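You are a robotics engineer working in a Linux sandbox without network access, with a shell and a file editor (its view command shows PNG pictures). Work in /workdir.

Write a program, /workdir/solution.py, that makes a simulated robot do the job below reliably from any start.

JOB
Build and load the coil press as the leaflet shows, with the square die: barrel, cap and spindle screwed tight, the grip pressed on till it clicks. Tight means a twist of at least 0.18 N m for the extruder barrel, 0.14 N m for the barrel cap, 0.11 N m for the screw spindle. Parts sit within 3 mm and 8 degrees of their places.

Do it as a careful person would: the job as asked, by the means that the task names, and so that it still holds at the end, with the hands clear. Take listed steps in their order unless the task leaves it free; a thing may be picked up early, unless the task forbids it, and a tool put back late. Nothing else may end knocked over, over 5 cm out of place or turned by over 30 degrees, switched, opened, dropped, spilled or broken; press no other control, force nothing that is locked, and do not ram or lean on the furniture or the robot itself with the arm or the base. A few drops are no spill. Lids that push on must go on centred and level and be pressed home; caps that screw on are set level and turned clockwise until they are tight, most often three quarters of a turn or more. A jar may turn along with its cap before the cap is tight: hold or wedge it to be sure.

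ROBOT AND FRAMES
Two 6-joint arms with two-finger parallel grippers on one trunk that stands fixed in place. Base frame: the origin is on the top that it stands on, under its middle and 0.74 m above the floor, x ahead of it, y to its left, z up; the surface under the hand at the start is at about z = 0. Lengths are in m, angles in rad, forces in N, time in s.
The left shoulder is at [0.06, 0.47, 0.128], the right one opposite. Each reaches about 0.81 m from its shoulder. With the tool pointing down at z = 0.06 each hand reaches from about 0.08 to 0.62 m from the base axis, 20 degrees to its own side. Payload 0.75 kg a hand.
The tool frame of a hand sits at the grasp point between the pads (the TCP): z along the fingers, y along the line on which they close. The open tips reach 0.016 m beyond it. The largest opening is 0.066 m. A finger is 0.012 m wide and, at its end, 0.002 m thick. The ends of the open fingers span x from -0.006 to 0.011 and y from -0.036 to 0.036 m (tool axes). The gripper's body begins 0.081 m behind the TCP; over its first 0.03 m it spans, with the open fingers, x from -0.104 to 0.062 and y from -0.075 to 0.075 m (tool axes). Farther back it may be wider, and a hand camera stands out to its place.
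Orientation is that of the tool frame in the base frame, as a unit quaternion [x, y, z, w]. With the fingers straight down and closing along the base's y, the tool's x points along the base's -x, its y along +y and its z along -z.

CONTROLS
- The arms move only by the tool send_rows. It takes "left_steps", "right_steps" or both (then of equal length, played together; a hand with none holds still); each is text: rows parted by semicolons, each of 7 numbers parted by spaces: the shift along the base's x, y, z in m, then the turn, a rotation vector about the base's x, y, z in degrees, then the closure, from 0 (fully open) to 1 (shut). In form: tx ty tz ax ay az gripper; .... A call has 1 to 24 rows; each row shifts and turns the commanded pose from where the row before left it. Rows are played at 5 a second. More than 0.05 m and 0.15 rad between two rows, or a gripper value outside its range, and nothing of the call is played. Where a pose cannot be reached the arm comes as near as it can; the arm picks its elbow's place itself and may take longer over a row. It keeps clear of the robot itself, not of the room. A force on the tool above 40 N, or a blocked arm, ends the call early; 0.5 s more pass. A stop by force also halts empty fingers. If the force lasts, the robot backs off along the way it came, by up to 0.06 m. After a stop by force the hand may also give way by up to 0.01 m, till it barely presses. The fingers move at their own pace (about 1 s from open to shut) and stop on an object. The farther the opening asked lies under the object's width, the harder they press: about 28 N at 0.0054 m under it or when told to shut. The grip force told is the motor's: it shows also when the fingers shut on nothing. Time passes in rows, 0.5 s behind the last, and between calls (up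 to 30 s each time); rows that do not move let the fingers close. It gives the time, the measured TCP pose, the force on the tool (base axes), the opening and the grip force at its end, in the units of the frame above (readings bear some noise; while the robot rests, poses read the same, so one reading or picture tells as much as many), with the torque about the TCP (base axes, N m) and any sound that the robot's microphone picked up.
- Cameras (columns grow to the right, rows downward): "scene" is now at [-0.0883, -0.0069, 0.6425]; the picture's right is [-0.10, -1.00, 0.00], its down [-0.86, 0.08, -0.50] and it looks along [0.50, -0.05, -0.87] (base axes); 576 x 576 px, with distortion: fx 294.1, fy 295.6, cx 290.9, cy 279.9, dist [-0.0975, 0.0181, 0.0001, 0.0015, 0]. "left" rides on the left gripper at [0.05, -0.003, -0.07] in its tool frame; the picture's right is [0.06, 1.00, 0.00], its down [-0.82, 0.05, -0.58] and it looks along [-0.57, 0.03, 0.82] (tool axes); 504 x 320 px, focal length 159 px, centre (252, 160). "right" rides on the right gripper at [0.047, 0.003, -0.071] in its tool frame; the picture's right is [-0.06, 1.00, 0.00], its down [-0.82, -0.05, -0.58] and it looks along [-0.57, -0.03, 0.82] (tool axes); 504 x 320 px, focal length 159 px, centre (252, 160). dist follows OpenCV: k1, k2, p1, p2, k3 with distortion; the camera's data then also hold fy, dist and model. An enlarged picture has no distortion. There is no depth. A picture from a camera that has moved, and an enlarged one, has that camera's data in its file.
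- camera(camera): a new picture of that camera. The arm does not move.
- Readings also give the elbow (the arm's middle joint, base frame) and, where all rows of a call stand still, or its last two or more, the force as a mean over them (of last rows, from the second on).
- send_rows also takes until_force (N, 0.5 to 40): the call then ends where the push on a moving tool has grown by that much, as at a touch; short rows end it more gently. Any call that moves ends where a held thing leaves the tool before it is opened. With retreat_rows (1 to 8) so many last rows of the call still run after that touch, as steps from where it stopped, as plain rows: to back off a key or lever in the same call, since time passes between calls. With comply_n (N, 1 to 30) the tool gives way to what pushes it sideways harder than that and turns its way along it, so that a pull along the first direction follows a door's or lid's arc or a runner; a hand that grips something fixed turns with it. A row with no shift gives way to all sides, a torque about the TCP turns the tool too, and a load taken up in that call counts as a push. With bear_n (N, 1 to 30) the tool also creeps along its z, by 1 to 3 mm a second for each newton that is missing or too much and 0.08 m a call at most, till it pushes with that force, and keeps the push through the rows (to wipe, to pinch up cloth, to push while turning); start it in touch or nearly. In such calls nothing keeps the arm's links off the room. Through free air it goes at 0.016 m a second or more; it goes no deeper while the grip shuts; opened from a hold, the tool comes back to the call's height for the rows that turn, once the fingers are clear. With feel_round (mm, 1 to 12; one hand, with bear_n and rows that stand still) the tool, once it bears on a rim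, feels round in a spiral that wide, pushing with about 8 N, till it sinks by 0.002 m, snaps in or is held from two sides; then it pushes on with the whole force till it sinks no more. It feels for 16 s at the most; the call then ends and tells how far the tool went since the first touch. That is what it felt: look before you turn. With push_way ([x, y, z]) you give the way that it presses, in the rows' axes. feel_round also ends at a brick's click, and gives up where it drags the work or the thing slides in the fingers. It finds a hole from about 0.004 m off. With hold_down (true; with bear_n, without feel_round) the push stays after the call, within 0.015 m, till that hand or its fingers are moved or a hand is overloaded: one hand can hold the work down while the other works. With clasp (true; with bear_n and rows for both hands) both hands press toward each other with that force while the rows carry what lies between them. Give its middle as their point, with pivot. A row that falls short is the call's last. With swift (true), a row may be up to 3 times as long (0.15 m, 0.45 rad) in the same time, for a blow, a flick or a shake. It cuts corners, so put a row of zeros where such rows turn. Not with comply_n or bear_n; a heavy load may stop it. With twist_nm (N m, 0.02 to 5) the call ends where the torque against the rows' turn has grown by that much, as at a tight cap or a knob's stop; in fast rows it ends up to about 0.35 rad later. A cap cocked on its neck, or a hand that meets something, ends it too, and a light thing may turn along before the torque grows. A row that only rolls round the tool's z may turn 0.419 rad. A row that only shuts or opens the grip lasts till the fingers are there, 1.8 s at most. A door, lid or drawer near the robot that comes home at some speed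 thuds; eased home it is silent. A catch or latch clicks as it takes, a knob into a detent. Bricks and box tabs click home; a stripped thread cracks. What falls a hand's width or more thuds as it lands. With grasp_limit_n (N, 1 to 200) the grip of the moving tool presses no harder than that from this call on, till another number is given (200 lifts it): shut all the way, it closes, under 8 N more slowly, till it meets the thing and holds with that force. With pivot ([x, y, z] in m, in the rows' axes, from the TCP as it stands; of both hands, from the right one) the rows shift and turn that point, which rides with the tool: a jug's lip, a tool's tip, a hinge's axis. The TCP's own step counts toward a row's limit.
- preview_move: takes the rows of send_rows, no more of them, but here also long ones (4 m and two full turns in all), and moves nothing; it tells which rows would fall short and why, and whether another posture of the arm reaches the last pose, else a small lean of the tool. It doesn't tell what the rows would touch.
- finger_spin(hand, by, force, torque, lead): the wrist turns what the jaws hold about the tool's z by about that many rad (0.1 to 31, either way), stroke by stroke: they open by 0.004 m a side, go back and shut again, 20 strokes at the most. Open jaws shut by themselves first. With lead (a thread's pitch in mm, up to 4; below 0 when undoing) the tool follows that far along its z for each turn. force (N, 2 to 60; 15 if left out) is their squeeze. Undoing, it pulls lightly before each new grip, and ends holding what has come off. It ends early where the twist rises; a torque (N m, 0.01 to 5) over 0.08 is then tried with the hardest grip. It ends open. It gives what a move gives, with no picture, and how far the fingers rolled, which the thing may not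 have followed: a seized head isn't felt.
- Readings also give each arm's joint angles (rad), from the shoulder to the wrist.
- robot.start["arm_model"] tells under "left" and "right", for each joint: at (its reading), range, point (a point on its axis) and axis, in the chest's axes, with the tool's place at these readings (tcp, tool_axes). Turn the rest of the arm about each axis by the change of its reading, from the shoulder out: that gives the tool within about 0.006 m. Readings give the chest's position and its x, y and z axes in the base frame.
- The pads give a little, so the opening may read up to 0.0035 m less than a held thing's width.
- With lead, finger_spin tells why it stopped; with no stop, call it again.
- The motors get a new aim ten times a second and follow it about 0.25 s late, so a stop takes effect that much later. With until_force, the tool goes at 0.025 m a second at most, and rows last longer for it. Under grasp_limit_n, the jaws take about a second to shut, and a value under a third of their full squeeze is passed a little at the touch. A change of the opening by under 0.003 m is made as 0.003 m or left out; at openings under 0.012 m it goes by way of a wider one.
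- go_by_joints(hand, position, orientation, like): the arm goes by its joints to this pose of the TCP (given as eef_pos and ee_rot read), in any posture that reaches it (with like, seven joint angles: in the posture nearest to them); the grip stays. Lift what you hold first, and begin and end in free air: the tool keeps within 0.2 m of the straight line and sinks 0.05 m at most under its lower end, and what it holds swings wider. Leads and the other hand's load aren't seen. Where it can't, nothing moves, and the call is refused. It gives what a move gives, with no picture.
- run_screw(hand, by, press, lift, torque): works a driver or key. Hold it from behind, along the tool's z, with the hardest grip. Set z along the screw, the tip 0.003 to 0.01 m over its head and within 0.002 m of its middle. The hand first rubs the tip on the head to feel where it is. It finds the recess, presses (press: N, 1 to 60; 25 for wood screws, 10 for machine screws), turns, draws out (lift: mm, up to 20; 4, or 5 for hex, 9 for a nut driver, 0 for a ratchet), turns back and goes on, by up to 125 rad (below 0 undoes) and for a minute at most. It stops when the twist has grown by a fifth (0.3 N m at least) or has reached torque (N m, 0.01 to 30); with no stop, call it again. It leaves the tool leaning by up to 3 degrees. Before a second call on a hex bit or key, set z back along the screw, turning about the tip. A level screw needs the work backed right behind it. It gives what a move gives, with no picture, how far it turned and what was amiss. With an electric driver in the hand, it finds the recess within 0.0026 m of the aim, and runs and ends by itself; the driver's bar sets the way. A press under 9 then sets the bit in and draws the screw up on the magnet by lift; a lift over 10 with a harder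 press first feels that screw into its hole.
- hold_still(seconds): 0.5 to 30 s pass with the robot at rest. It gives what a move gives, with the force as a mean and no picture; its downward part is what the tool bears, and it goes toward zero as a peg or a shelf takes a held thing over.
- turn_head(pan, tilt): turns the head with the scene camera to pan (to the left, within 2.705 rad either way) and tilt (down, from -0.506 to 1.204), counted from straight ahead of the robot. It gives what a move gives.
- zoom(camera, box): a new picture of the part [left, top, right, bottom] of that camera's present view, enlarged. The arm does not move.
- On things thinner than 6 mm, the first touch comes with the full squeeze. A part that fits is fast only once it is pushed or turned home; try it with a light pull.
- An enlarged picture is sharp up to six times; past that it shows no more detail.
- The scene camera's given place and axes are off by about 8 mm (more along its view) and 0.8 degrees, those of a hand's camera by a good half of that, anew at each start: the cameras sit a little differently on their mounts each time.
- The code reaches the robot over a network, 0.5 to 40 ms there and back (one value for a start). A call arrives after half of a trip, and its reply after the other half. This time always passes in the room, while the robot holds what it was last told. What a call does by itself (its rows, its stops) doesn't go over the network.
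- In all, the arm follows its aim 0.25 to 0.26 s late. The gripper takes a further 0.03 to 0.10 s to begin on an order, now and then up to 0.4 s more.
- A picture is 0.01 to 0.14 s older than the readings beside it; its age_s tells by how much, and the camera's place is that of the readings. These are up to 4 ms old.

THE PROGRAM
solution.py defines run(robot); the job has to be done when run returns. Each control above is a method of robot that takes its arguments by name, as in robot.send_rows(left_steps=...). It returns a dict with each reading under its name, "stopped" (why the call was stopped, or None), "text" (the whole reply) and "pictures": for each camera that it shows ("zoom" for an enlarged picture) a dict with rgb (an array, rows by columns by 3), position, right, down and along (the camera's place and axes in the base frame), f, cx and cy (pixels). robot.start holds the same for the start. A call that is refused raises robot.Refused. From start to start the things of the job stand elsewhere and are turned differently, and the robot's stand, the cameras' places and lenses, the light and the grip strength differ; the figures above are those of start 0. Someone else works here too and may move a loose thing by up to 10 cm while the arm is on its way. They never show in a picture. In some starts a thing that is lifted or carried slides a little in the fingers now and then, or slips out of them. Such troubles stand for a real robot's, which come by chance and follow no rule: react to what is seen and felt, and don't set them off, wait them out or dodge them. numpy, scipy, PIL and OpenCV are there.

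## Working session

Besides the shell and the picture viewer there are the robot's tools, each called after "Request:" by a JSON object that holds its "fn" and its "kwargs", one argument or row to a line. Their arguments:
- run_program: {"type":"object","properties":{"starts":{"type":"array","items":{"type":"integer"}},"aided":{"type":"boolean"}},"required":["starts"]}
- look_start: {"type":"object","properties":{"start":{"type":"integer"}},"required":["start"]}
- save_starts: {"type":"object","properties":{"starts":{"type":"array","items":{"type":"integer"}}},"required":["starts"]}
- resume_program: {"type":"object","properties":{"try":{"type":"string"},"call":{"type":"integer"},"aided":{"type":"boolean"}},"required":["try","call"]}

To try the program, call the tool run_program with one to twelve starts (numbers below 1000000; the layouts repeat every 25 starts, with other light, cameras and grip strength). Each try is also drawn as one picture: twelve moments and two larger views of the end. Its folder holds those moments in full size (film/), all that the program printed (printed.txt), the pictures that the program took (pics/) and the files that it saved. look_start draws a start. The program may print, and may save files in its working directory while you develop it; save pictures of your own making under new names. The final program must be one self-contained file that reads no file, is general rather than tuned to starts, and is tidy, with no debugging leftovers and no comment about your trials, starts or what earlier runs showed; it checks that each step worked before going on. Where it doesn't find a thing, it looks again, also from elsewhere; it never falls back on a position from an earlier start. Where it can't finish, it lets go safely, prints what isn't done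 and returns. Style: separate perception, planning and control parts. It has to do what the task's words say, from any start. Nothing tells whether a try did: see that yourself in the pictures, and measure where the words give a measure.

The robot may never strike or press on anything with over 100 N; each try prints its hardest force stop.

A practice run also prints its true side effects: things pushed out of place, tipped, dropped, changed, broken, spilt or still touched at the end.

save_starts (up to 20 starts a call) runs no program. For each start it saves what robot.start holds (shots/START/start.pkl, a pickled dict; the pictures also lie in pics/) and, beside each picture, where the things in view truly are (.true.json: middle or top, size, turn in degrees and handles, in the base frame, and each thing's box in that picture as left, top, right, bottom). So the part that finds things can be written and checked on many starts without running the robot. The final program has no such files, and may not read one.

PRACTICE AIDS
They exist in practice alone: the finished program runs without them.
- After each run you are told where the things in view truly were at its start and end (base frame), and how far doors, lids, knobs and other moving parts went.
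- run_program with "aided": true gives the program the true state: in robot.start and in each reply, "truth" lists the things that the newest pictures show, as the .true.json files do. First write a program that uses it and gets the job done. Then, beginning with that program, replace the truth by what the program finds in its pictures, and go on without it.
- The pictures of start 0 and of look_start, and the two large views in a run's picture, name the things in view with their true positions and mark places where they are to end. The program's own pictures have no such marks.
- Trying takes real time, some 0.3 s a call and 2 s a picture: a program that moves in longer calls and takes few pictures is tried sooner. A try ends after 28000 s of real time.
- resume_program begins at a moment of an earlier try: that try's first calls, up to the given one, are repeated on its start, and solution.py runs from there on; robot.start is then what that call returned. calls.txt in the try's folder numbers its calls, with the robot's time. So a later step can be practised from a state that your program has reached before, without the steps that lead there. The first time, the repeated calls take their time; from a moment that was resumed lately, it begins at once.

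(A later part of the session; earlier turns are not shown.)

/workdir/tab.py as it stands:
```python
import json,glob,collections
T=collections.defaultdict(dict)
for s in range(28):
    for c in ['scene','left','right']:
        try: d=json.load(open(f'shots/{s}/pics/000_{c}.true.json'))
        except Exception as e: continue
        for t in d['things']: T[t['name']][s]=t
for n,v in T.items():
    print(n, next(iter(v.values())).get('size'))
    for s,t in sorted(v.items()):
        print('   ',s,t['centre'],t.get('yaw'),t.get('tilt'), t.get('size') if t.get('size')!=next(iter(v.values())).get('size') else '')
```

```bash
cd /workdir && mkdir -p view && cat > mont.py <<'E'
import pickle,cv2,numpy as np,sys
ss=[int(a) for a in sys.argv[2:]]
ims=[]
for s in ss:
    d=pickle.load(open(f'shots/{s}/start.pkl','rb'))
    im=d['pictures']['scene']['rgb'][:,:,::-1].copy()
    cv2.putText(im,str(s),(10,30),0,1,(0,255,255),2)
    ims.append(im)
while len(ims)%3: ims.append(np.zeros_like(ims[0]))
cv2.imwrite(sys.argv[1],np.vstack([np.hstack(ims[i:i+3]) for i in range(0,len(ims),3)]))
E
python3 mont.py view/m1.png 2 8 10 13 15 19; python3 - <<'E'
import pickle,cv2
d=pickle.load(open('/workdir/shots/0/start.pkl','rb'))
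im=d['pictures']['right']['rgb'][:,:,::-1]
cv2.imwrite('/workdir/view/r0.png',cv2.resize(im,None,fx=3,fy=3,interpolation=cv2.INTER_CUBIC))
E
```

```text
(no output)
```

View /workdir/view/m1.png

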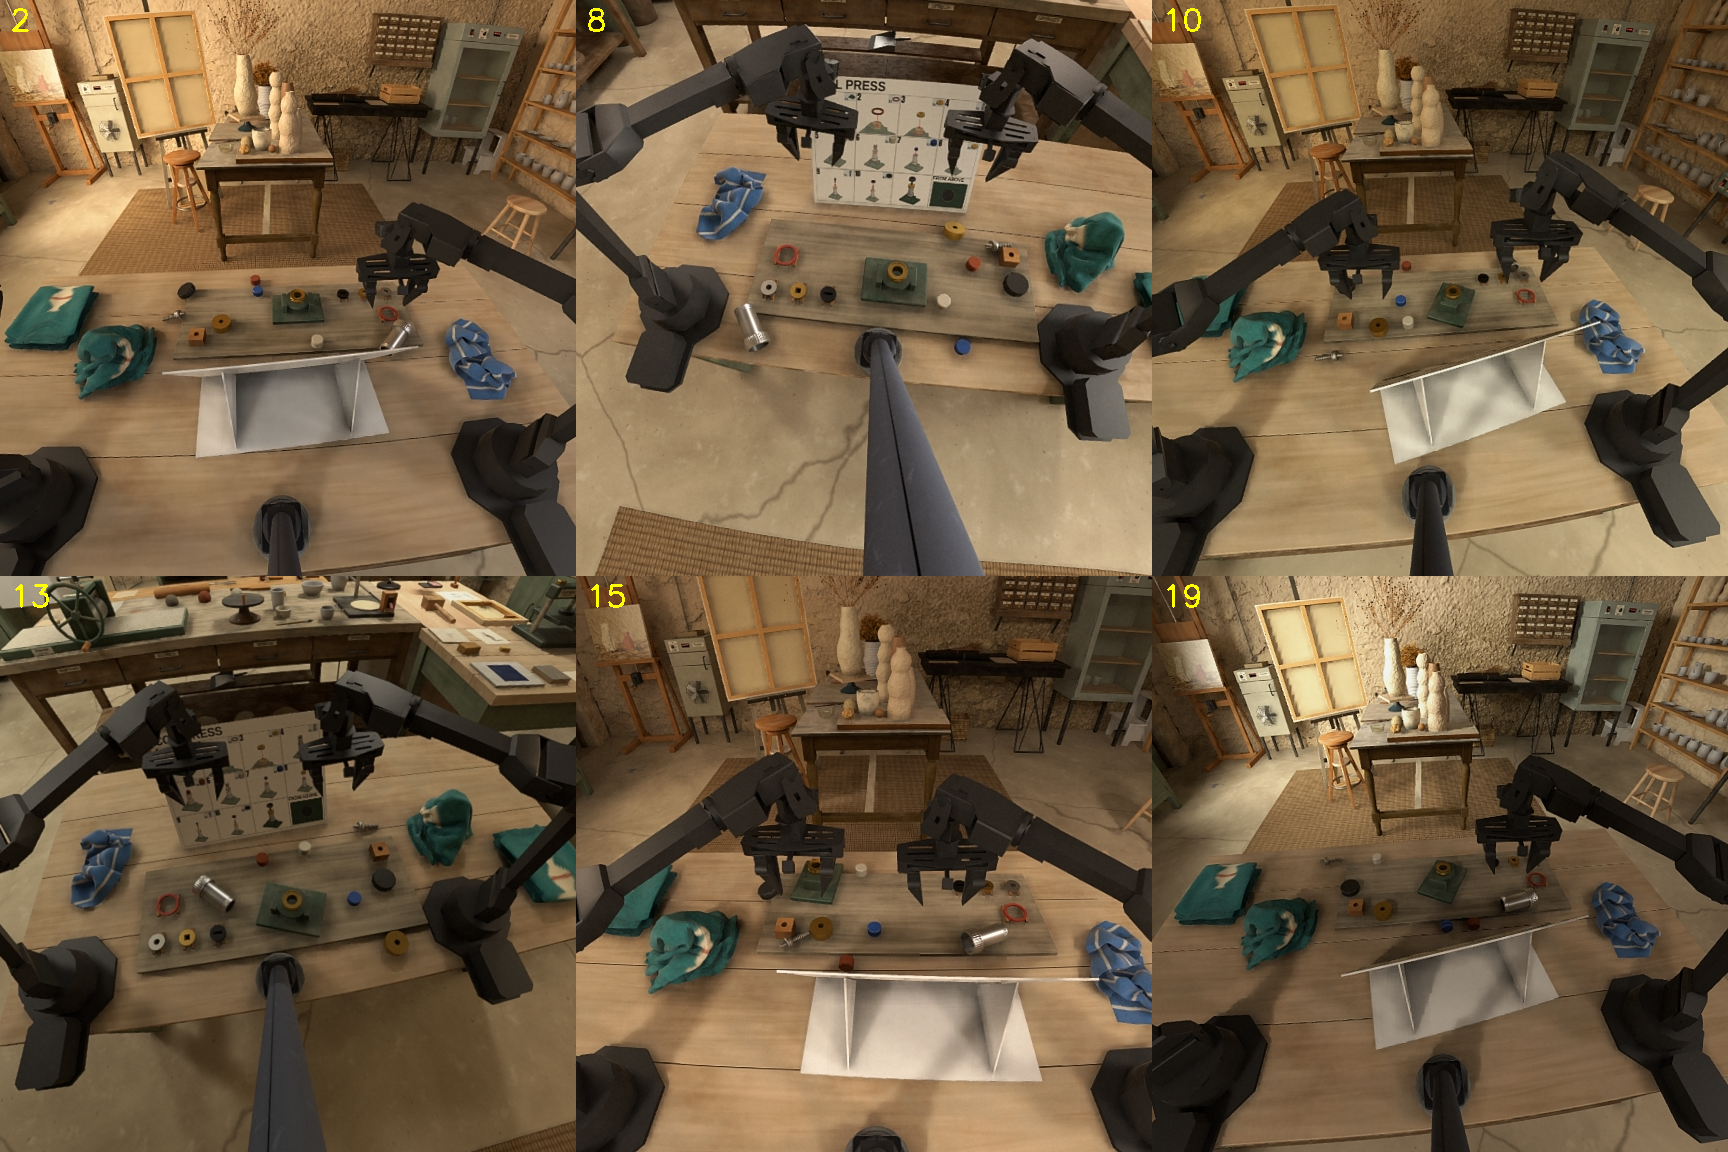

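View /workdir/view/r0.png

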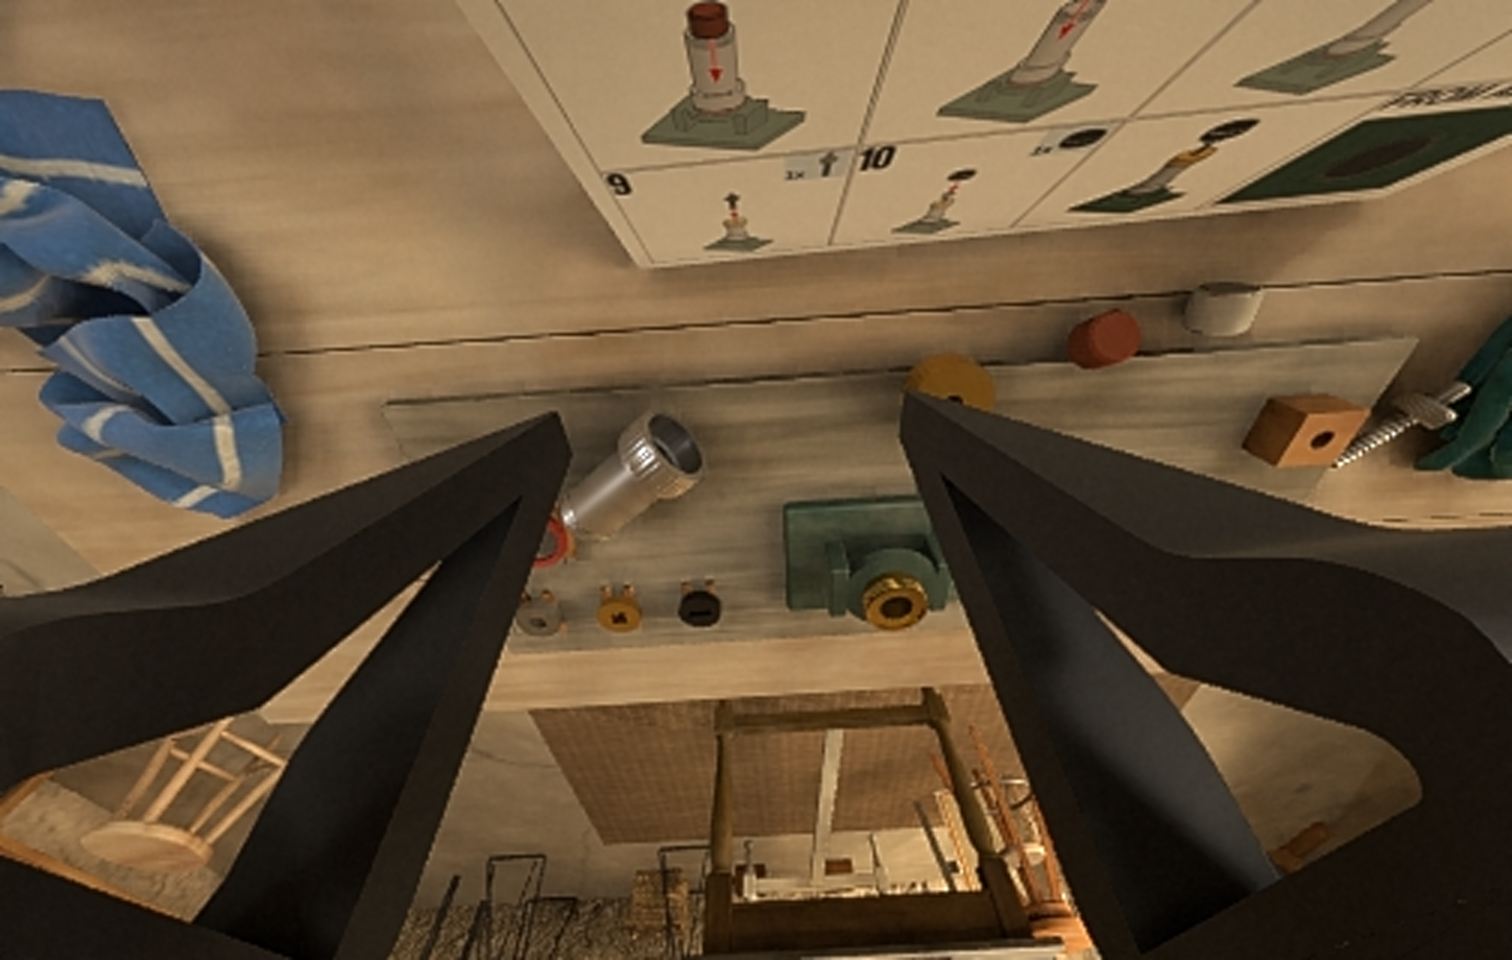

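```bash
cd /workdir && cat > solution.py <<'E'
import numpy as np, cv2, os, sys
def run(robot):
    print(os.getcwd(), sys.version, os.listdir('.'))
    r=robot.send_rows(left_steps=';'.join(['-0.01 0.03 0.01 0 0 0 0']*8), right_steps=';'.join(['-0.01 -0.03 0.01 0 0 0 0']*8))
    print(r['text']); print(r.keys(), r['pictures'].keys())
    r=robot.camera(camera='scene')
    print(r['text'])
    for i,b in enumerate([[225,65,405,245],[230,80,320,170],[315,80,405,170],[230,130,320,220],[315,130,405,220],[270,230,366,326],[150,230,270,350],[360,210,470,320]]):
        r=robot.zoom(camera='scene',box=b)
        print(r['text'], {k:(v if k!='rgb' else v.shape) for k,v in r['pictures']['zoom'].items()})
E
```

```text
(no output)
```

Request:
{"fn": "run_program", "kwargs": {
  "starts": [8]
}}

```text
start 8: the program ran to its end; ended at 2 s after 10 calls; force stops 0; side effects: none; picture: runs/004_start8/film.png
truly, at the start (base frame, m): extruder stand middle [0.17, -0.025, 0.046], turned -90.0 degrees; sealing ring middle [0.21, 0.245, 0.023], turned -90.0 degrees; square die middle [0.12, 0.195, 0.023], turned -90.0 degrees; terracotta clay plug middle [0.236, -0.213, 0.024], turned 29.0 degrees; white clay plug middle [0.13, -0.137, 0.024], turned 170.0 degrees; extruder piston middle [0.034, -0.185, 0.01], turned 180.0 degrees; extruder barrel middle [0.022, 0.281, 0.029], turned 123.0 degrees; barrel cap middle [0.33, -0.169, 0.02], turned 162.0 degrees; screw spindle middle [0.297, -0.283, 0.024], turned -8.0 degrees; black hand grip middle [0.194, -0.317, 0.022], turned -40.0 degrees; coil press leaflet middle [0.493, 0.004, 0.133], turned -88.0 degrees; coil press ware board middle [0.19, -0.025, 0.02], turned -90.0 degrees; strap die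 middle [0.12, 0.125, 0.023], turned -90.0 degrees; round die middle [0.12, 0.265, 0.023], turned -90.0 degrees; blue towel middle [0.377, 0.441, 0.019], its own corners [[0.434, 0.523, 0.001], [0.484, 0.376, 0.002], [0.388, 0.366, 0.029], [0.263, 0.481, 0.001]], 25% lying open; teal t-shirt middle [0.318, -0.515, 0.035], its own corners (two of the hem, then the upper outer ends) [[0.238, -0.509, 0.002], [0.317, -0.489, 0.001], [0.336, -0.613, 0.001], [0.258, -0.441, 0.003]], the middle of its top edge [0.411, -0.567, 0.002], 18% lying open
truly, at the end (base frame, m): extruder stand middle [0.17, -0.025, 0.046], turned -90.0 degrees; sealing ring middle [0.21, 0.245, 0.023], turned -90.0 degrees; square die middle [0.12, 0.195, 0.023], turned -90.0 degrees; terracotta clay plug middle [0.236, -0.213, 0.024], turned 29.0 degrees; white clay plug middle [0.13, -0.137, 0.024], turned 170.0 degrees; extruder piston middle [0.034, -0.185, 0.01], turned 180.0 degrees; extruder barrel middle [0.022, 0.281, 0.029], turned 123.0 degrees; barrel cap middle [0.33, -0.169, 0.02], turned 162.0 degrees; screw spindle middle [0.297, -0.283, 0.024], turned -8.0 degrees; black hand grip middle [0.194, -0.317, 0.022], turned -40.0 degrees; teal t-shirt middle [0.318, -0.515, 0.035], its own corners (two of the hem, then the upper outer ends) [[0.238, -0.509, 0.002], [0.317, -0.489, 0.001], [0.336, -0.613, 0.001], [0.258, -0.441, 0.003]], the middle of its top edge [0.411, -0.567, 0.002], 18% lying open; blue towel middle [0.377, 0.441, 0.019], its own corners [[0.434, 0.523, 0.001], [0.484, 0.376, 0.002], [0.388, 0.366, 0.029], [0.263, 0.481, 0.001]], 25% lying open; round die middle [0.12, 0.265, 0.023], turned -90.0 degrees; strap die middle [0.12, 0.125, 0.023], turned -90.0 degrees
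 'chest axes', 'head pan, tilt', 'pictures']) dict_keys([])
taken
2.96 times; it has an f, cx and cy of its own {'position': array([-0.0975,  0.0069,  0.6348]), 'right': array([ 0.109, -0.994,  0.   ]), 'down': array([-0.9121, -0.1   , -0.3975]), 'along': array([ 0.3951,  0.0433, -0.9176]), 'f': 839.2, 'cx': 211.7, 'cy': 678.9, 'age_s': 0.033, 'rgb': (576, 576, 3)}
5.82 times; it has an f, cx and cy of its own {'position': array([-0.0975,  0.0069,  0.6348]), 'right': array([ 0.109, -0.994,  0.   ]), 'down': array([-0.9121, -0.1   , -0.3975]), 'along': array([ 0.3951,  0.0433, -0.9176]), 'f': 1650.2, 'cx': 387.6, 'cy': 1222.1, 'age_s': 0.053, 'rgb': (576, 576, 3)}
5.71 times; it has an f, cx and cy of its own {'position': array([-0.0975,  0.0069,  0.6348]), 'right': array([ 0.109, -0.994,  0.   ]), 'down': array([-0.9121, -0.1   , -0.3975]), 'along': array([ 0.3951,  0.0433, -0.9176]), 'f': 1619.2, 'cx': -127.7, 'cy': 1209.9, 'age_s': 0.04, 'rgb': (576, 576, 3)}
6.11 times; it has an f, cx and cy of its own {'position': array([-0.0975,  0.0069,  0.6348]), 'right': array([ 0.109, -0.994,  0.   ]), 'down': array([-0.9121, -0.1   , -0.3975]), 'along': array([ 0.3951,  0.0433, -0.9176]), 'f': 1733.4, 'cx': 389.7, 'cy': 941.9, 'age_s': 0.05, 'rgb': (576, 576, 3)}
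6.02 times; it has an f, cx and cy of its own {'position': array([-0.0975,  0.0069,  0.6348]), 'right': array([ 0.109, -0.994,  0.   ]), 'down': array([-0.9121, -0.1   , -0.3975]), 'along': array([ 0.3951,  0.0433, -0.9176]), 'f': 1707.5, 'cx': -142.7, 'cy': 936.5, 'age_s': 0.047, 'rgb': (576, 576, 3)}
5.96 times; it has an f, cx and cy of its own {'position': array([-0.0975,  0.0069,  0.6348]), 'right': array([ 0.1089, -0.994 ,  0.    ]), 'down': array([-0.9121, -0.1   , -0.3975]), 'along': array([ 0.3951,  0.0433, -0.9176]), 'f': 1689.1, 'cx': 124.9, 'cy': 299.5, 'age_s': 0.023, 'rgb': (576, 576, 3)}
4.62 times; it has an f, cx and cy of its own {'position': array([-0.0975,  0.0069,  0.6348]), 'right': array([ 0.1089, -0.994 ,  0.    ]), 'down': array([-0.9121, -0.1   , -0.3975]), 'along': array([ 0.3951,  0.0433, -0.9176]), 'f': 1309.9, 'cx': 672.8, 'cy': 239.7, 'age_s': 0.043, 'rgb': (576, 576, 3)}
4.91 times; it has an f, cx and cy of its own {'position': array([-0.0975,  0.0069,  0.6348]), 'right': array([ 0.1089, -0.994 ,  0.    ]), 'down': array([-0.9121, -0.1   , -0.3975]), 'along': array([ 0.3951,  0.0433, -0.9176]), 'f': 1391.4, 'cx': -341.0, 'cy': 364.3, 'age_s': 0.03, 'rgb': (576, 576, 3)}
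```

```bash
cd /workdir && ls -R runs/004_start8 && cat runs/004_start8/printed.txt | head -40; cat runs/004_start8/calls.txt; cat > grid.py <<'E'
import cv2,numpy as np,sys
out=sys.argv[1]; nc=int(sys.argv[2]); ims=[cv2.imread(f) for f in sys.argv[3:]]
h=max(i.shape[0] for i in ims); w=max(i.shape[1] for i in ims)
ims=[cv2.copyMakeBorder(i,0,h-i.shape[0],0,w-i.shape[1],0) for i in ims]
import os
for i,f in zip(ims,sys.argv[3:]): cv2.putText(i,os.path.basename(f)[:-4],(5,15),0,0.5,(0,255,255),1)
while len(ims)%nc: ims.append(np.zeros_like(ims[0]))
cv2.imwrite(out,np.vstack([np.hstack(ims[i:i+nc]) for i in range(0,len(ims),nc)]))
E
ls runs/004_start8/pics/*zoom*.png; python3 grid.py view/a.png 2 $(ls runs/004_start8/pics/*zoom*.png | sed -n 2,5p);  python3 grid.py view/b.png 2 $(ls runs/004_start8/pics/*zoom*.png | sed -n '1p;6,8p')
```

```text
runs/004_start8:
calls.txt
film
film.png
pics
printed.txt
solution.py

runs/004_start8/film:
00_0s.png
01_0s.png
02_0s.png
03_2s.png
04_2s.png
05_2s.png
06_2s.png
07_2s.png
08_2s.png
09_2s.png
10_2s.png
11_2s.png

runs/004_start8/pics:
000_left.json
000_left.png
000_right.json
000_right.png
000_scene.json
000_scene.png
002_scene.json
002_scene.png
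003_zoom.json
003_zoom.png
004_zoom.json
004_zoom.png
005_zoom.json
005_zoom.png
006_zoom.json
006_zoom.png
007_zoom.json
007_zoom.png
008_zoom.json
008_zoom.png
009_zoom.json
009_zoom.png
010_zoom.json
010_zoom.png
/workdir/runs/004_start8 3.13.15 (main, Aug  5 2026, 12:25:43) [GCC 15.3.0] ['.link', 'solution.py', 'printed.txt', 'pics']
t: 2.1
left_eef_pos: [0.2357, 0.4005, 0.3218]
left_ee_rot: [0.001, 1.0, -0.002, -0.003]
left_wrist_force: [7.7, -3.6, 7.4]
left_moment: [-0.15, -0.33, 0.03]
left_opening: 0.066
left_finger_force: 0.1
left_joint angles: [0.372, -0.503, 0.0, 1.726, 0.005, 1.922, 0.37]
left_elbow: [-0.0259, 0.503, 0.4199]
right_eef_pos: [0.246, -0.3829, 0.3212]
right_ee_rot: [-0.002, 1.0, 0.003, -0.001]
right_wrist_force: [8.1, 3.9, 6.1]
right_moment: [0.06, -0.3, -0.03]
right_opening: 0.066
right_finger_force: 0.0
right_joint angles: [0.431, -0.454, 0.0, 1.695, 0.007, 1.902, 0.429]
right_elbow: [-0.011, -0.503, 0.424]
left joints allow a turn about the tool's z of: [3.316, -2.618]
right joints allow a turn about the tool's z of: [2.618, -3.491]
chest position: [-0.0001, -0.0001, 0.128]
chest axes: [[1.0, 0.0, 0.0], [0.0, 1.0, 0.0], [0.0, 0.0, 1.0]]
head pan, tilt: [0.11, 1.162]
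dict_keys(['stopped', 'text', 't', 'left_eef_pos', 'left_ee_rot', 'left_wrist_force', 'left_moment', 'left_opening', 'left_finger_force', 'left_joint angles', 'left_elbow', 'right_eef_pos', 'right_ee_rot', 'right_wrist_force', 'right_moment', 'right_opening', 'right_finger_force', 'right_joint angles', 'right_elbow', "left joints allow a turn about the tool's z of", "right joints allow a turn about the tool's z of", 'chest position', 'chest axes', 'head pan, tilt', 'pictures']) dict_keys([])
taken
2.96 times; it has an f, cx and cy of its own {'position': array([-0.0975,  0.0069,  0.6348]), 'right': array([ 0.109, -0.994,  0.   ]), 'down': array([-0.9121, -0.1   , -0.3975]), 'along': array([ 0.3951,  0.0433, -0.9176]), 'f': 839.2, 'cx': 211.7, 'cy': 678.9, 'age_s': 0.033, 'rgb': (576, 576, 3)}
5.82 times; it has an f, cx and cy of its own {'position': array([-0.0975,  0.0069,  0.6348]), 'right': array([ 0.109, -0.994,  0.   ]), 'down': array([-0.9121, -0.1   , -0.3975]), 'along': array([ 0.3951,  0.0433, -0.9176]), 'f': 1650.2, 'cx': 387.6, 'cy': 1222.1, 'age_s': 0.053, 'rgb': (576, 576, 3)}
5.71 times; it has an f, cx and cy of its own {'position': array([-0.0975,  0.0069,  0.6348]), 'right': array([ 0.109, -0.994,  0.   ]), 'down': array([-0.9121, -0.1   , -0.3975]), 'along': array([ 0.3951,  0.0433, -0.9176]), 'f': 1619.2, 'cx': -127.7, 'cy': 1209.9, 'age_s': 0.04, 'rgb': (576, 576, 3)}
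6.11 times; it has an f, cx and cy of its own {'position': array([-0.0975,  0.0069,  0.6348]), 'right': array([ 0.109, -0.994,  0.   ]), 'down': array([-0.9121, -0.1   , -0.3975]), 'along': array([ 0.3951,  0.0433, -0.9176]), 'f': 1733.4, 'cx': 389.7, 'cy': 941.9, 'age_s': 0.05, 'rgb': (576, 576, 3)}
6.02 times; it has an f, cx and cy of its own {'position': array([-0.0975,  0.0069,  0.6348]), 'right': array([ 0.109, -0.994,  0.   ]), 'down': array([-0.9121, -0.1   , -0.3975]), 'along': array([ 0.3951,  0.0433, -0.9176]), 'f': 1707.5, 'cx': -142.7, 'cy': 936.5, 'age_s': 0.047, 'rgb': (576, 576, 3)}
5.96 times; it has an f, cx and cy of its own {'position': array([-0.0975,  0.0069,  0.6348]), 'right': array([ 0.1089, -0.994 ,  0.    ]), 'down': array([-0.9121, -0.1   , -0.3975]), 'along': array([ 0.3951,  0.0433, -0.9176]), 'f': 1689.1, 'cx': 124.9, 'cy': 299.5, 'age_s': 0.023, 'rgb': (576, 576, 3)}
4.62 times; it has an f, cx and cy of its own {'position': array([-0.0975,  0.0069,  0.6348]), 'right': array([ 0.1089, -0.994 ,  0.    ]), 'down': array([-0.9121, -0.1   , -0.3975]), 'along': array([ 0.3951,  0.0433, -0.9176]), 'f': 1309.9, 'cx': 672.8, 'cy': 239.7, 'age_s': 0.043, 'rgb': (576, 576, 3)}
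4.91 times; it has an f, cx and cy of its own {'position': array([-0.0975,  0.0069,  0.6348]), 'right': array([ 0.1089, -0.994 ,  0.    ]), 'down': array([-0.9121, -0.1   , -0.3975]), 'along': array([ 0.3951,  0.0433, -0.9176]), 'f': 1391.4, 'cx': -341.0, 'cy': 364.3, 'age_s': 0.03, 'rgb': (576, 576, 3)}
1 2.1 s send_rows
2 2.1 s camera
3 2.2 s zoom
4 2.2 s zoom
5 2.2 s zoom
6 2.2 s zoom
7 2.2 s zoom
8 2.3 s zoom
9 2.3 s zoom
10 2.3 s zoom
runs/004_start8/pics/003_zoom.png
runs/004_start8/pics/004_zoom.png
runs/004_start8/pics/005_zoom.png
runs/004_start8/pics/006_zoom.png
runs/004_start8/pics/007_zoom.png
runs/004_start8/pics/008_zoom.png
runs/004_start8/pics/009_zoom.png
runs/004_start8/pics/010_zoom.png
```

View /workdir/view/a.png

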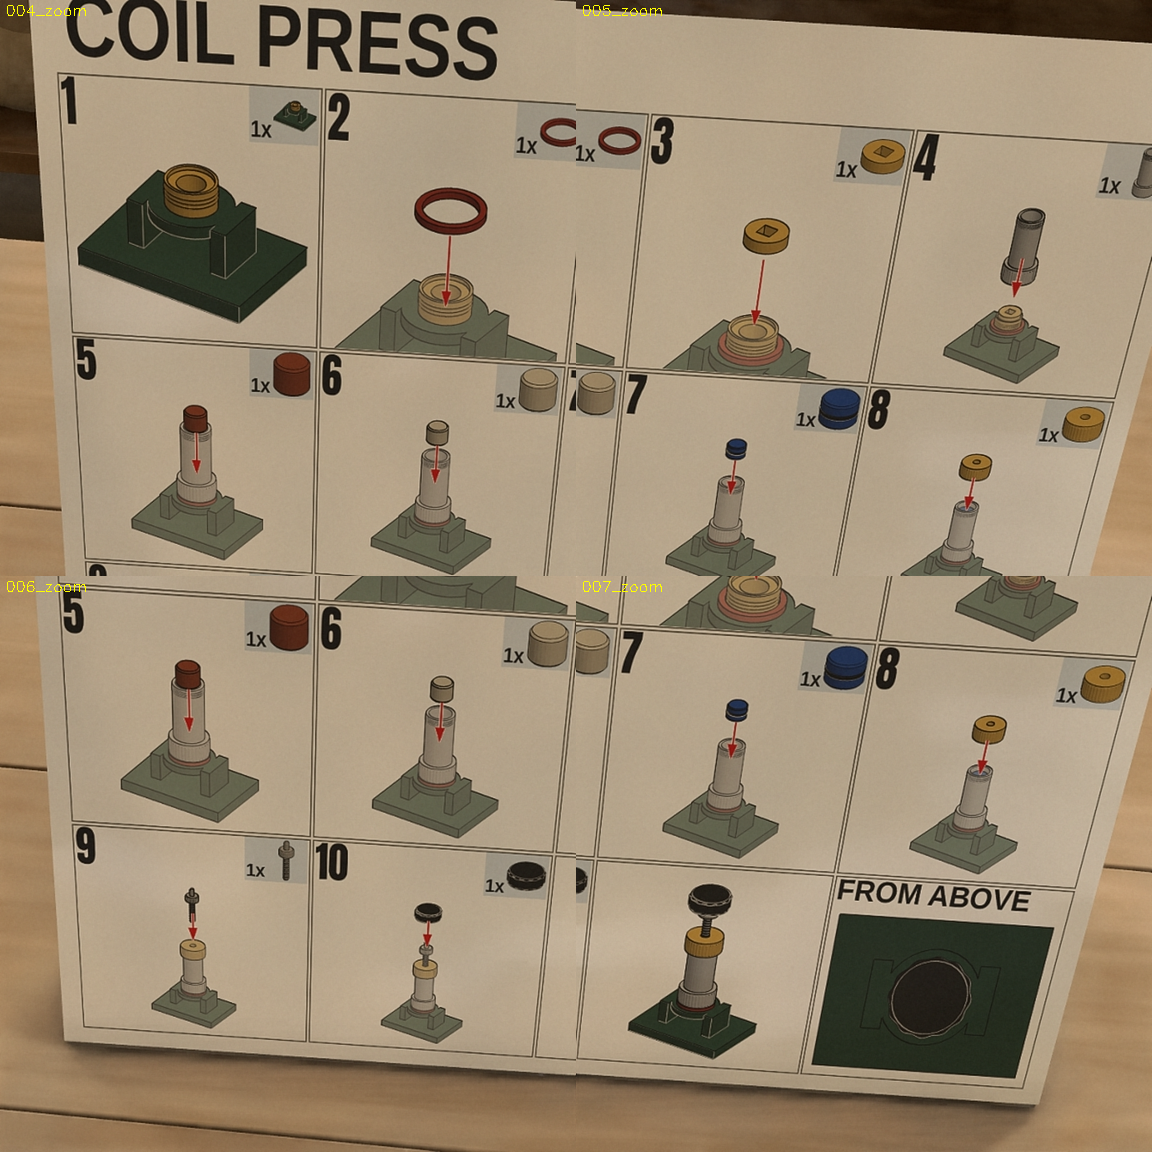

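View /workdir/view/b.png

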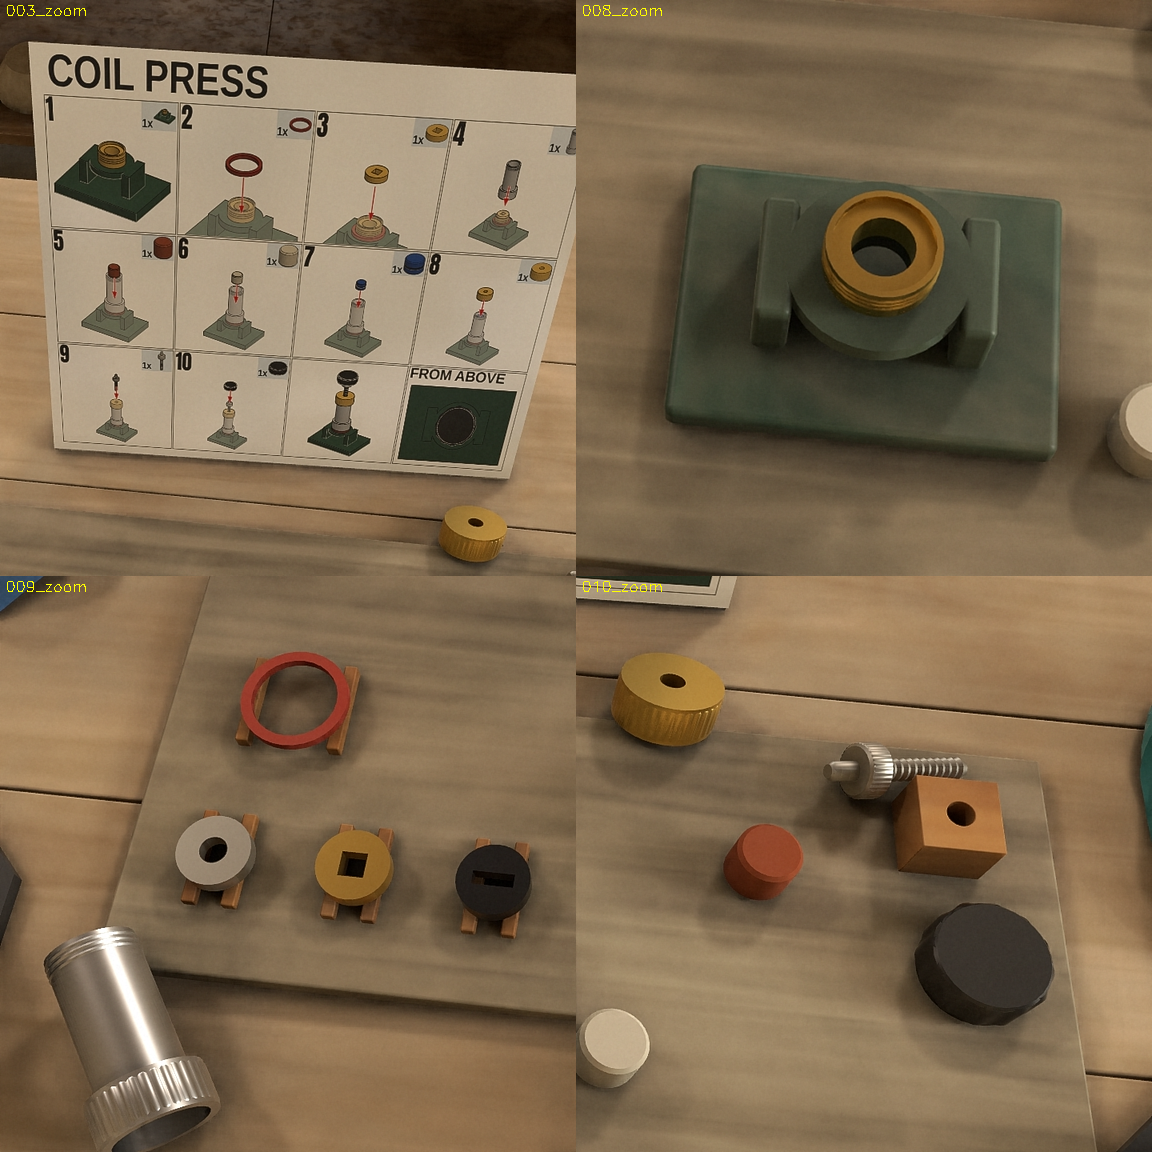

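```bash
mkdir -p /workdir/src /workdir/exp && cd /workdir
cat > src/dev.py <<'E'
"""Practice helpers (not part of the final program)."""
import numpy as np, cv2, pickle, time, json
from scipy.spatial.transform import Rotation as Rot
np.set_printoptions(precision=4, suppress=True, linewidth=200)
def rot(v): return Rot.from_rotvec(v).as_matrix()
def rv(R): return Rot.from_matrix(R).as_rotvec()
def Rz(a): return rot([0,0,a])
def Ry(a): return rot([0,a,0])
def Rx(a): return rot([a,0,0])
DOWN=np.diag([-1.,1,-1])
class Bot:
    def __init__(s,robot):
        s.r=robot; s.last=robot.start; s.grip={'left':0.,'right':0.}; s.log=[]; s.t0=time.time()
    def call(s,name,**k):
        t=time.time(); r=getattr(s.r,name)(**k)
        if 'left_eef_pos' in r: s.last=r
        s.log.append((name,k,r,time.time()-t)); return r
    def pose(s,h): return np.array(s.last[h+'_eef_pos']), Rot.from_quat(s.last[h+'_ee_rot']).as_matrix()
    def rows(s,h,dp,dr,n,g=None,**k):
        if g is not None: s.grip[h]=g
        row=' '.join('%.5f'%v for v in [*(np.array(dp)/n),*np.degrees(np.array(dr)/n),s.grip[h]])
        return s.call('send_rows',**{h+'_steps':';'.join([row]*n)},**k)
    def move(s,h,p,R,step=0.03,**k):
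        p0,R0=s.pose(h); dp=np.array(p)-p0; dr=rv(R@R0.T)
        n=int(max(np.linalg.norm(dp)/step,np.linalg.norm(dr)/0.13))+1
        m=(n+23)//24; n=(n+m-1)//m
        for i in range(m): r=s.rows(h,dp/m,dr/m,n,**k)
        return r
    def show(s,h,tag=''):
        p,R=s.pose(h); L=s.last
        print(tag,h,'t',L['t'],'p',p*1000,'rv',np.degrees(rv(R@DOWN.T)).round(2),'F',L[h+'_wrist_force'],'M',L[h+'_moment'],'op',L[h+'_opening'],L[h+'_finger_force'],L['stopped'])
    def save(s): pickle.dump((s.r.start,s.log),open('log.pkl','wb')); print('wall',time.time()-s.t0)
E
cat > solution.py <<'E'
import sys; sys.path.insert(0,'/workdir/src')
from dev import *
def run(robot):
    b=Bot(robot)
    try:
        h='right'
        b.show(h,'start')
        for i in range(3): b.rows(h,[0,0,0],[0,0,0],1); b.show(h,'zero')
        b.rows(h,[0.1,-0.08,0],[0,0,0],5); b.show(h,'+100,-80,0')
        for i in range(3): b.rows(h,[0,0,0],[0,0,0],1); b.show(h,'zero')
        b.call('hold_still',seconds=2); b.show(h,'hold')
        for ax in range(3):
            for d in [1,1,1,1,1,1,-1,-1,-1,-1,-1,-1,-1,-1,-1,-1,-1,-1]:
                v=np.zeros(3); v[ax]=d*0.002
                b.rows(h,v,[0,0,0],1); b.show(h,str(v*1000))
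        print(b.last['text'])
        r=b.call('camera',camera='right'); print(r.keys(), r['text'][:300])
        r=b.call('zoom',camera='right',box=[168,107,336,213]); print(r['text'][:300])
        r=b.call('preview_move',right_steps='0.4 0 0 0 0 0 0'); print(r['text'])
        print([(n,round(t,2)) for n,k,r,t in b.log[-8:]])
    finally: b.save()
E
```

```text
(no output)
```

Request:
{"fn": "run_program", "kwargs": {
  "starts": [0],
  "aided": true
}}

```text
start 0: the program ran to its end; ended at 48 s after 65 calls; force stops 0; side effects: none; picture: runs/005_start0/film.png
truly, at the start (base frame, m): extruder stand middle [0.53, -0.075, 0.046], turned 90.0 degrees; sealing ring middle [0.49, -0.345, 0.023], turned 90.0 degrees; square die middle [0.58, -0.295, 0.023], turned 90.0 degrees; terracotta clay plug middle [0.366, 0.052, 0.018], turned -136.0 degrees; white clay plug middle [0.351, 0.12, 0.016], turned 93.0 degrees; extruder piston middle [0.573, 0.119, 0.022], turned -99.0 degrees; extruder barrel middle [0.436, -0.255, 0.037], turned -52.0 degrees; barrel cap middle [0.395, -0.042, 0.023], turned 157.0 degrees; screw spindle middle [0.446, 0.288, 0.012], turned 10.0 degrees; black hand grip middle [0.549, 0.27, 0.021], turned 152.0 degrees; coil press leaflet middle [0.207, -0.02, 0.133], turned 91.0 degrees; coil press ware board middle [0.51, -0.075, 0.02], turned 90.0 degrees; strap die middle [0.58, -0.225, 0.023], turned 90.0 degrees; teal t-shirt middle [0.382, 0.415, 0.035], its own corners (two of the hem, then the upper outer ends) [[0.462, 0.409, 0.002], [0.383, 0.389, 0.001], [0.364, 0.513, 0.001], [0.442, 0.342, 0.003]], the middle of its top edge [0.289, 0.467, 0.002], 18% lying open; round die middle [0.58,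 -0.365, 0.023], turned 90.0 degrees; blue towel middle [0.323, -0.541, 0.019], its own corners [[0.266, -0.623, 0.001], [0.216, -0.476, 0.002], [0.312, -0.466, 0.029], [0.437, -0.581, 0.001]], 25% lying open
truly, at the end (base frame, m): extruder stand middle [0.53, -0.075, 0.046], turned 90.0 degrees; sealing ring middle [0.49, -0.345, 0.023], turned 90.0 degrees; square die middle [0.58, -0.295, 0.023], turned 90.0 degrees; terracotta clay plug middle [0.366, 0.052, 0.018], turned -136.0 degrees; white clay plug middle [0.351, 0.12, 0.016], turned 93.0 degrees; extruder piston middle [0.573, 0.119, 0.022], turned -99.0 degrees; extruder barrel middle [0.436, -0.255, 0.037], turned -52.0 degrees; barrel cap middle [0.395, -0.042, 0.023], turned 157.0 degrees; screw spindle middle [0.446, 0.288, 0.012], turned 10.0 degrees; black hand grip middle [0.549, 0.27, 0.021], turned 152.0 degrees; coil press leaflet middle [0.207, -0.02, 0.133], turned 91.0 degrees; strap die middle [0.58, -0.225, 0.023], turned 90.0 degrees; round die middle [0.58, -0.365, 0.023], turned 90.0 degrees; coil press ware board middle [0.51, -0.075, 0.02], turned 90.0 degrees; blue towel middle [0.323, -0.541, 0.019], its own corners [[0.266, -0.623, 0.001], [0.216, -0.476, 0.002], [0.312, -0.466, 0.029], [0.437, -0.581, 0.001]], 25% lying open; teal t-shirt middle [0.382, 0.415, 0.035], its own corners (two of the hem, then the upper outer ends) [[0.462, 0.409, 0.002], [0.383, 0.389, 0.001], [0.364, 0.513, 0.001], [0.442, 0.342, 0.003]], the middle of its top edge [0.289, 0.467, 0.002], 18% lying open
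-0.05] op 0.0659 0.1 None
[ 0.  0. -2.] right t 41.7 p [ 401.1 -260.5  234.8] rv [-0.57  1.6   0.11] F [14.6, 9.5, 7.2] M [-0.21, 0.27, -0.06] op 0.0659 0.0 None
[ 0.  0. -2.] right t 42.4 p [ 401.8 -260.3  233.4] rv [-0.46  1.49  0.11] F [12.7, 9.0, 7.3] M [-0.19, 0.3, -0.03] op 0.0659 0.2 None
[ 0.  0. -2.] right t 43.1 p [ 401.3 -260.6  230.6] rv [-0.57  1.6   0.11] F [13.7, 10.0, 6.5] M [-0.19, 0.3, -0.05] op 0.0659 0.0 None
[ 0.  0. -2.] right t 43.9 p [ 401.1 -261.1  228.1] rv [-0.57  1.6   0.11] F [15.3, 8.2, 6.8] M [-0.21, 0.29, -0.01] op 0.0659 0.2 None
[ 0.  0. -2.] right t 44.6 p [ 400.9 -261.   225.9] rv [-0.69  1.72  0.11] F [14.9, 9.3, 6.9] M [-0.18, 0.29, -0.02] op 0.0659 0.1 None
[ 0.  0. -2.] right t 45.3 p [ 401.1 -261.2  223.4] rv [-0.69  1.72  0.11] F [15.3, 9.7, 6.1] M [-0.21, 0.26, -0.03] op 0.0659 0.1 None
[ 0.  0. -2.] right t 46.0 p [ 400.9 -261.3  221.3] rv [-0.69  1.72  0.  ] F [15.0, 9.6, 5.6] M [-0.18, 0.28, -0.03] op 0.0659 0.1 None
[ 0.  0. -2.] right t 46.7 p [ 400.7 -261.4  218.6] rv [-0.69  1.83  0.  ] F [16.3, 11.6, 6.8] M [-0.19, 0.27, -0.01] op 0.0659 0.1 None
[ 0.  0. -2.] right t 47.5 p [ 400.5 -261.4  216.3] rv [-0.69  1.72  0.  ] F [14.8, 8.8, 5.8] M [-0.2, 0.28, 0.01] op 0.0659 0.0 None
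t: 47.5
left_eef_pos: [0.3423, 0.0911, 0.2337]
left_ee_rot: [0.001, 1.0, 0.006, -0.004]
left_wrist_force: [0.2, -0.8, -0.6]
left_moment: [-0.01, 0.0, 0.0]
left_opening: 0.0659
left_finger_force: 0.1
left_joint angles: [0.93, 0.44, 0.0, 0.932, -0.002, 1.785, 0.929]
left_elbow: [0.1681, 0.324, 0.3743]
right_eef_pos: [0.4005, -0.2614, 0.2163]
right_ee_rot: [0.0, 1.0, -0.006, -0.015]
right_wrist_force: [14.8, 8.8, 5.8]
right_moment: [-0.2, 0.28, 0.01]
right_opening: 0.0659
right_finger_force: 0.0
right_joint angles: [0.546, 0.157, 0.0, 1.41, 0.005, 1.606, 0.545]
right_elbow: [0.1499, -0.4149, 0.4151]
right joints allow a turn about the tool's z of: [2.443, -3.491]
chest position: [0.0001, -0.0001, 0.1279]
chest axes: [[1.0, 0.0, 0.0], [0.0, 1.0, 0.0], [0.0, 0.0, 1.0]]
head pan, tilt: [-0.096, 1.045]
dict_keys(['stopped', 'text', 'taken', 'truth', 'pictures']) taken
3.00 times; it has an f, cx and cy of its own
right hand would fall short: row 1 (row 1: the arm is stretched; short by 0.255 m and 0.0 rad; no clear posture reaches the last pose from here)
[('send_rows', 0.29), ('send_rows', 0.29), ('send_rows', 0.31), ('send_rows', 0.52), ('send_rows', 0.27), ('camera', 0.31), ('zoom', 0.27), ('preview_move', 0.1)]
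wall 20.739152193069458
```

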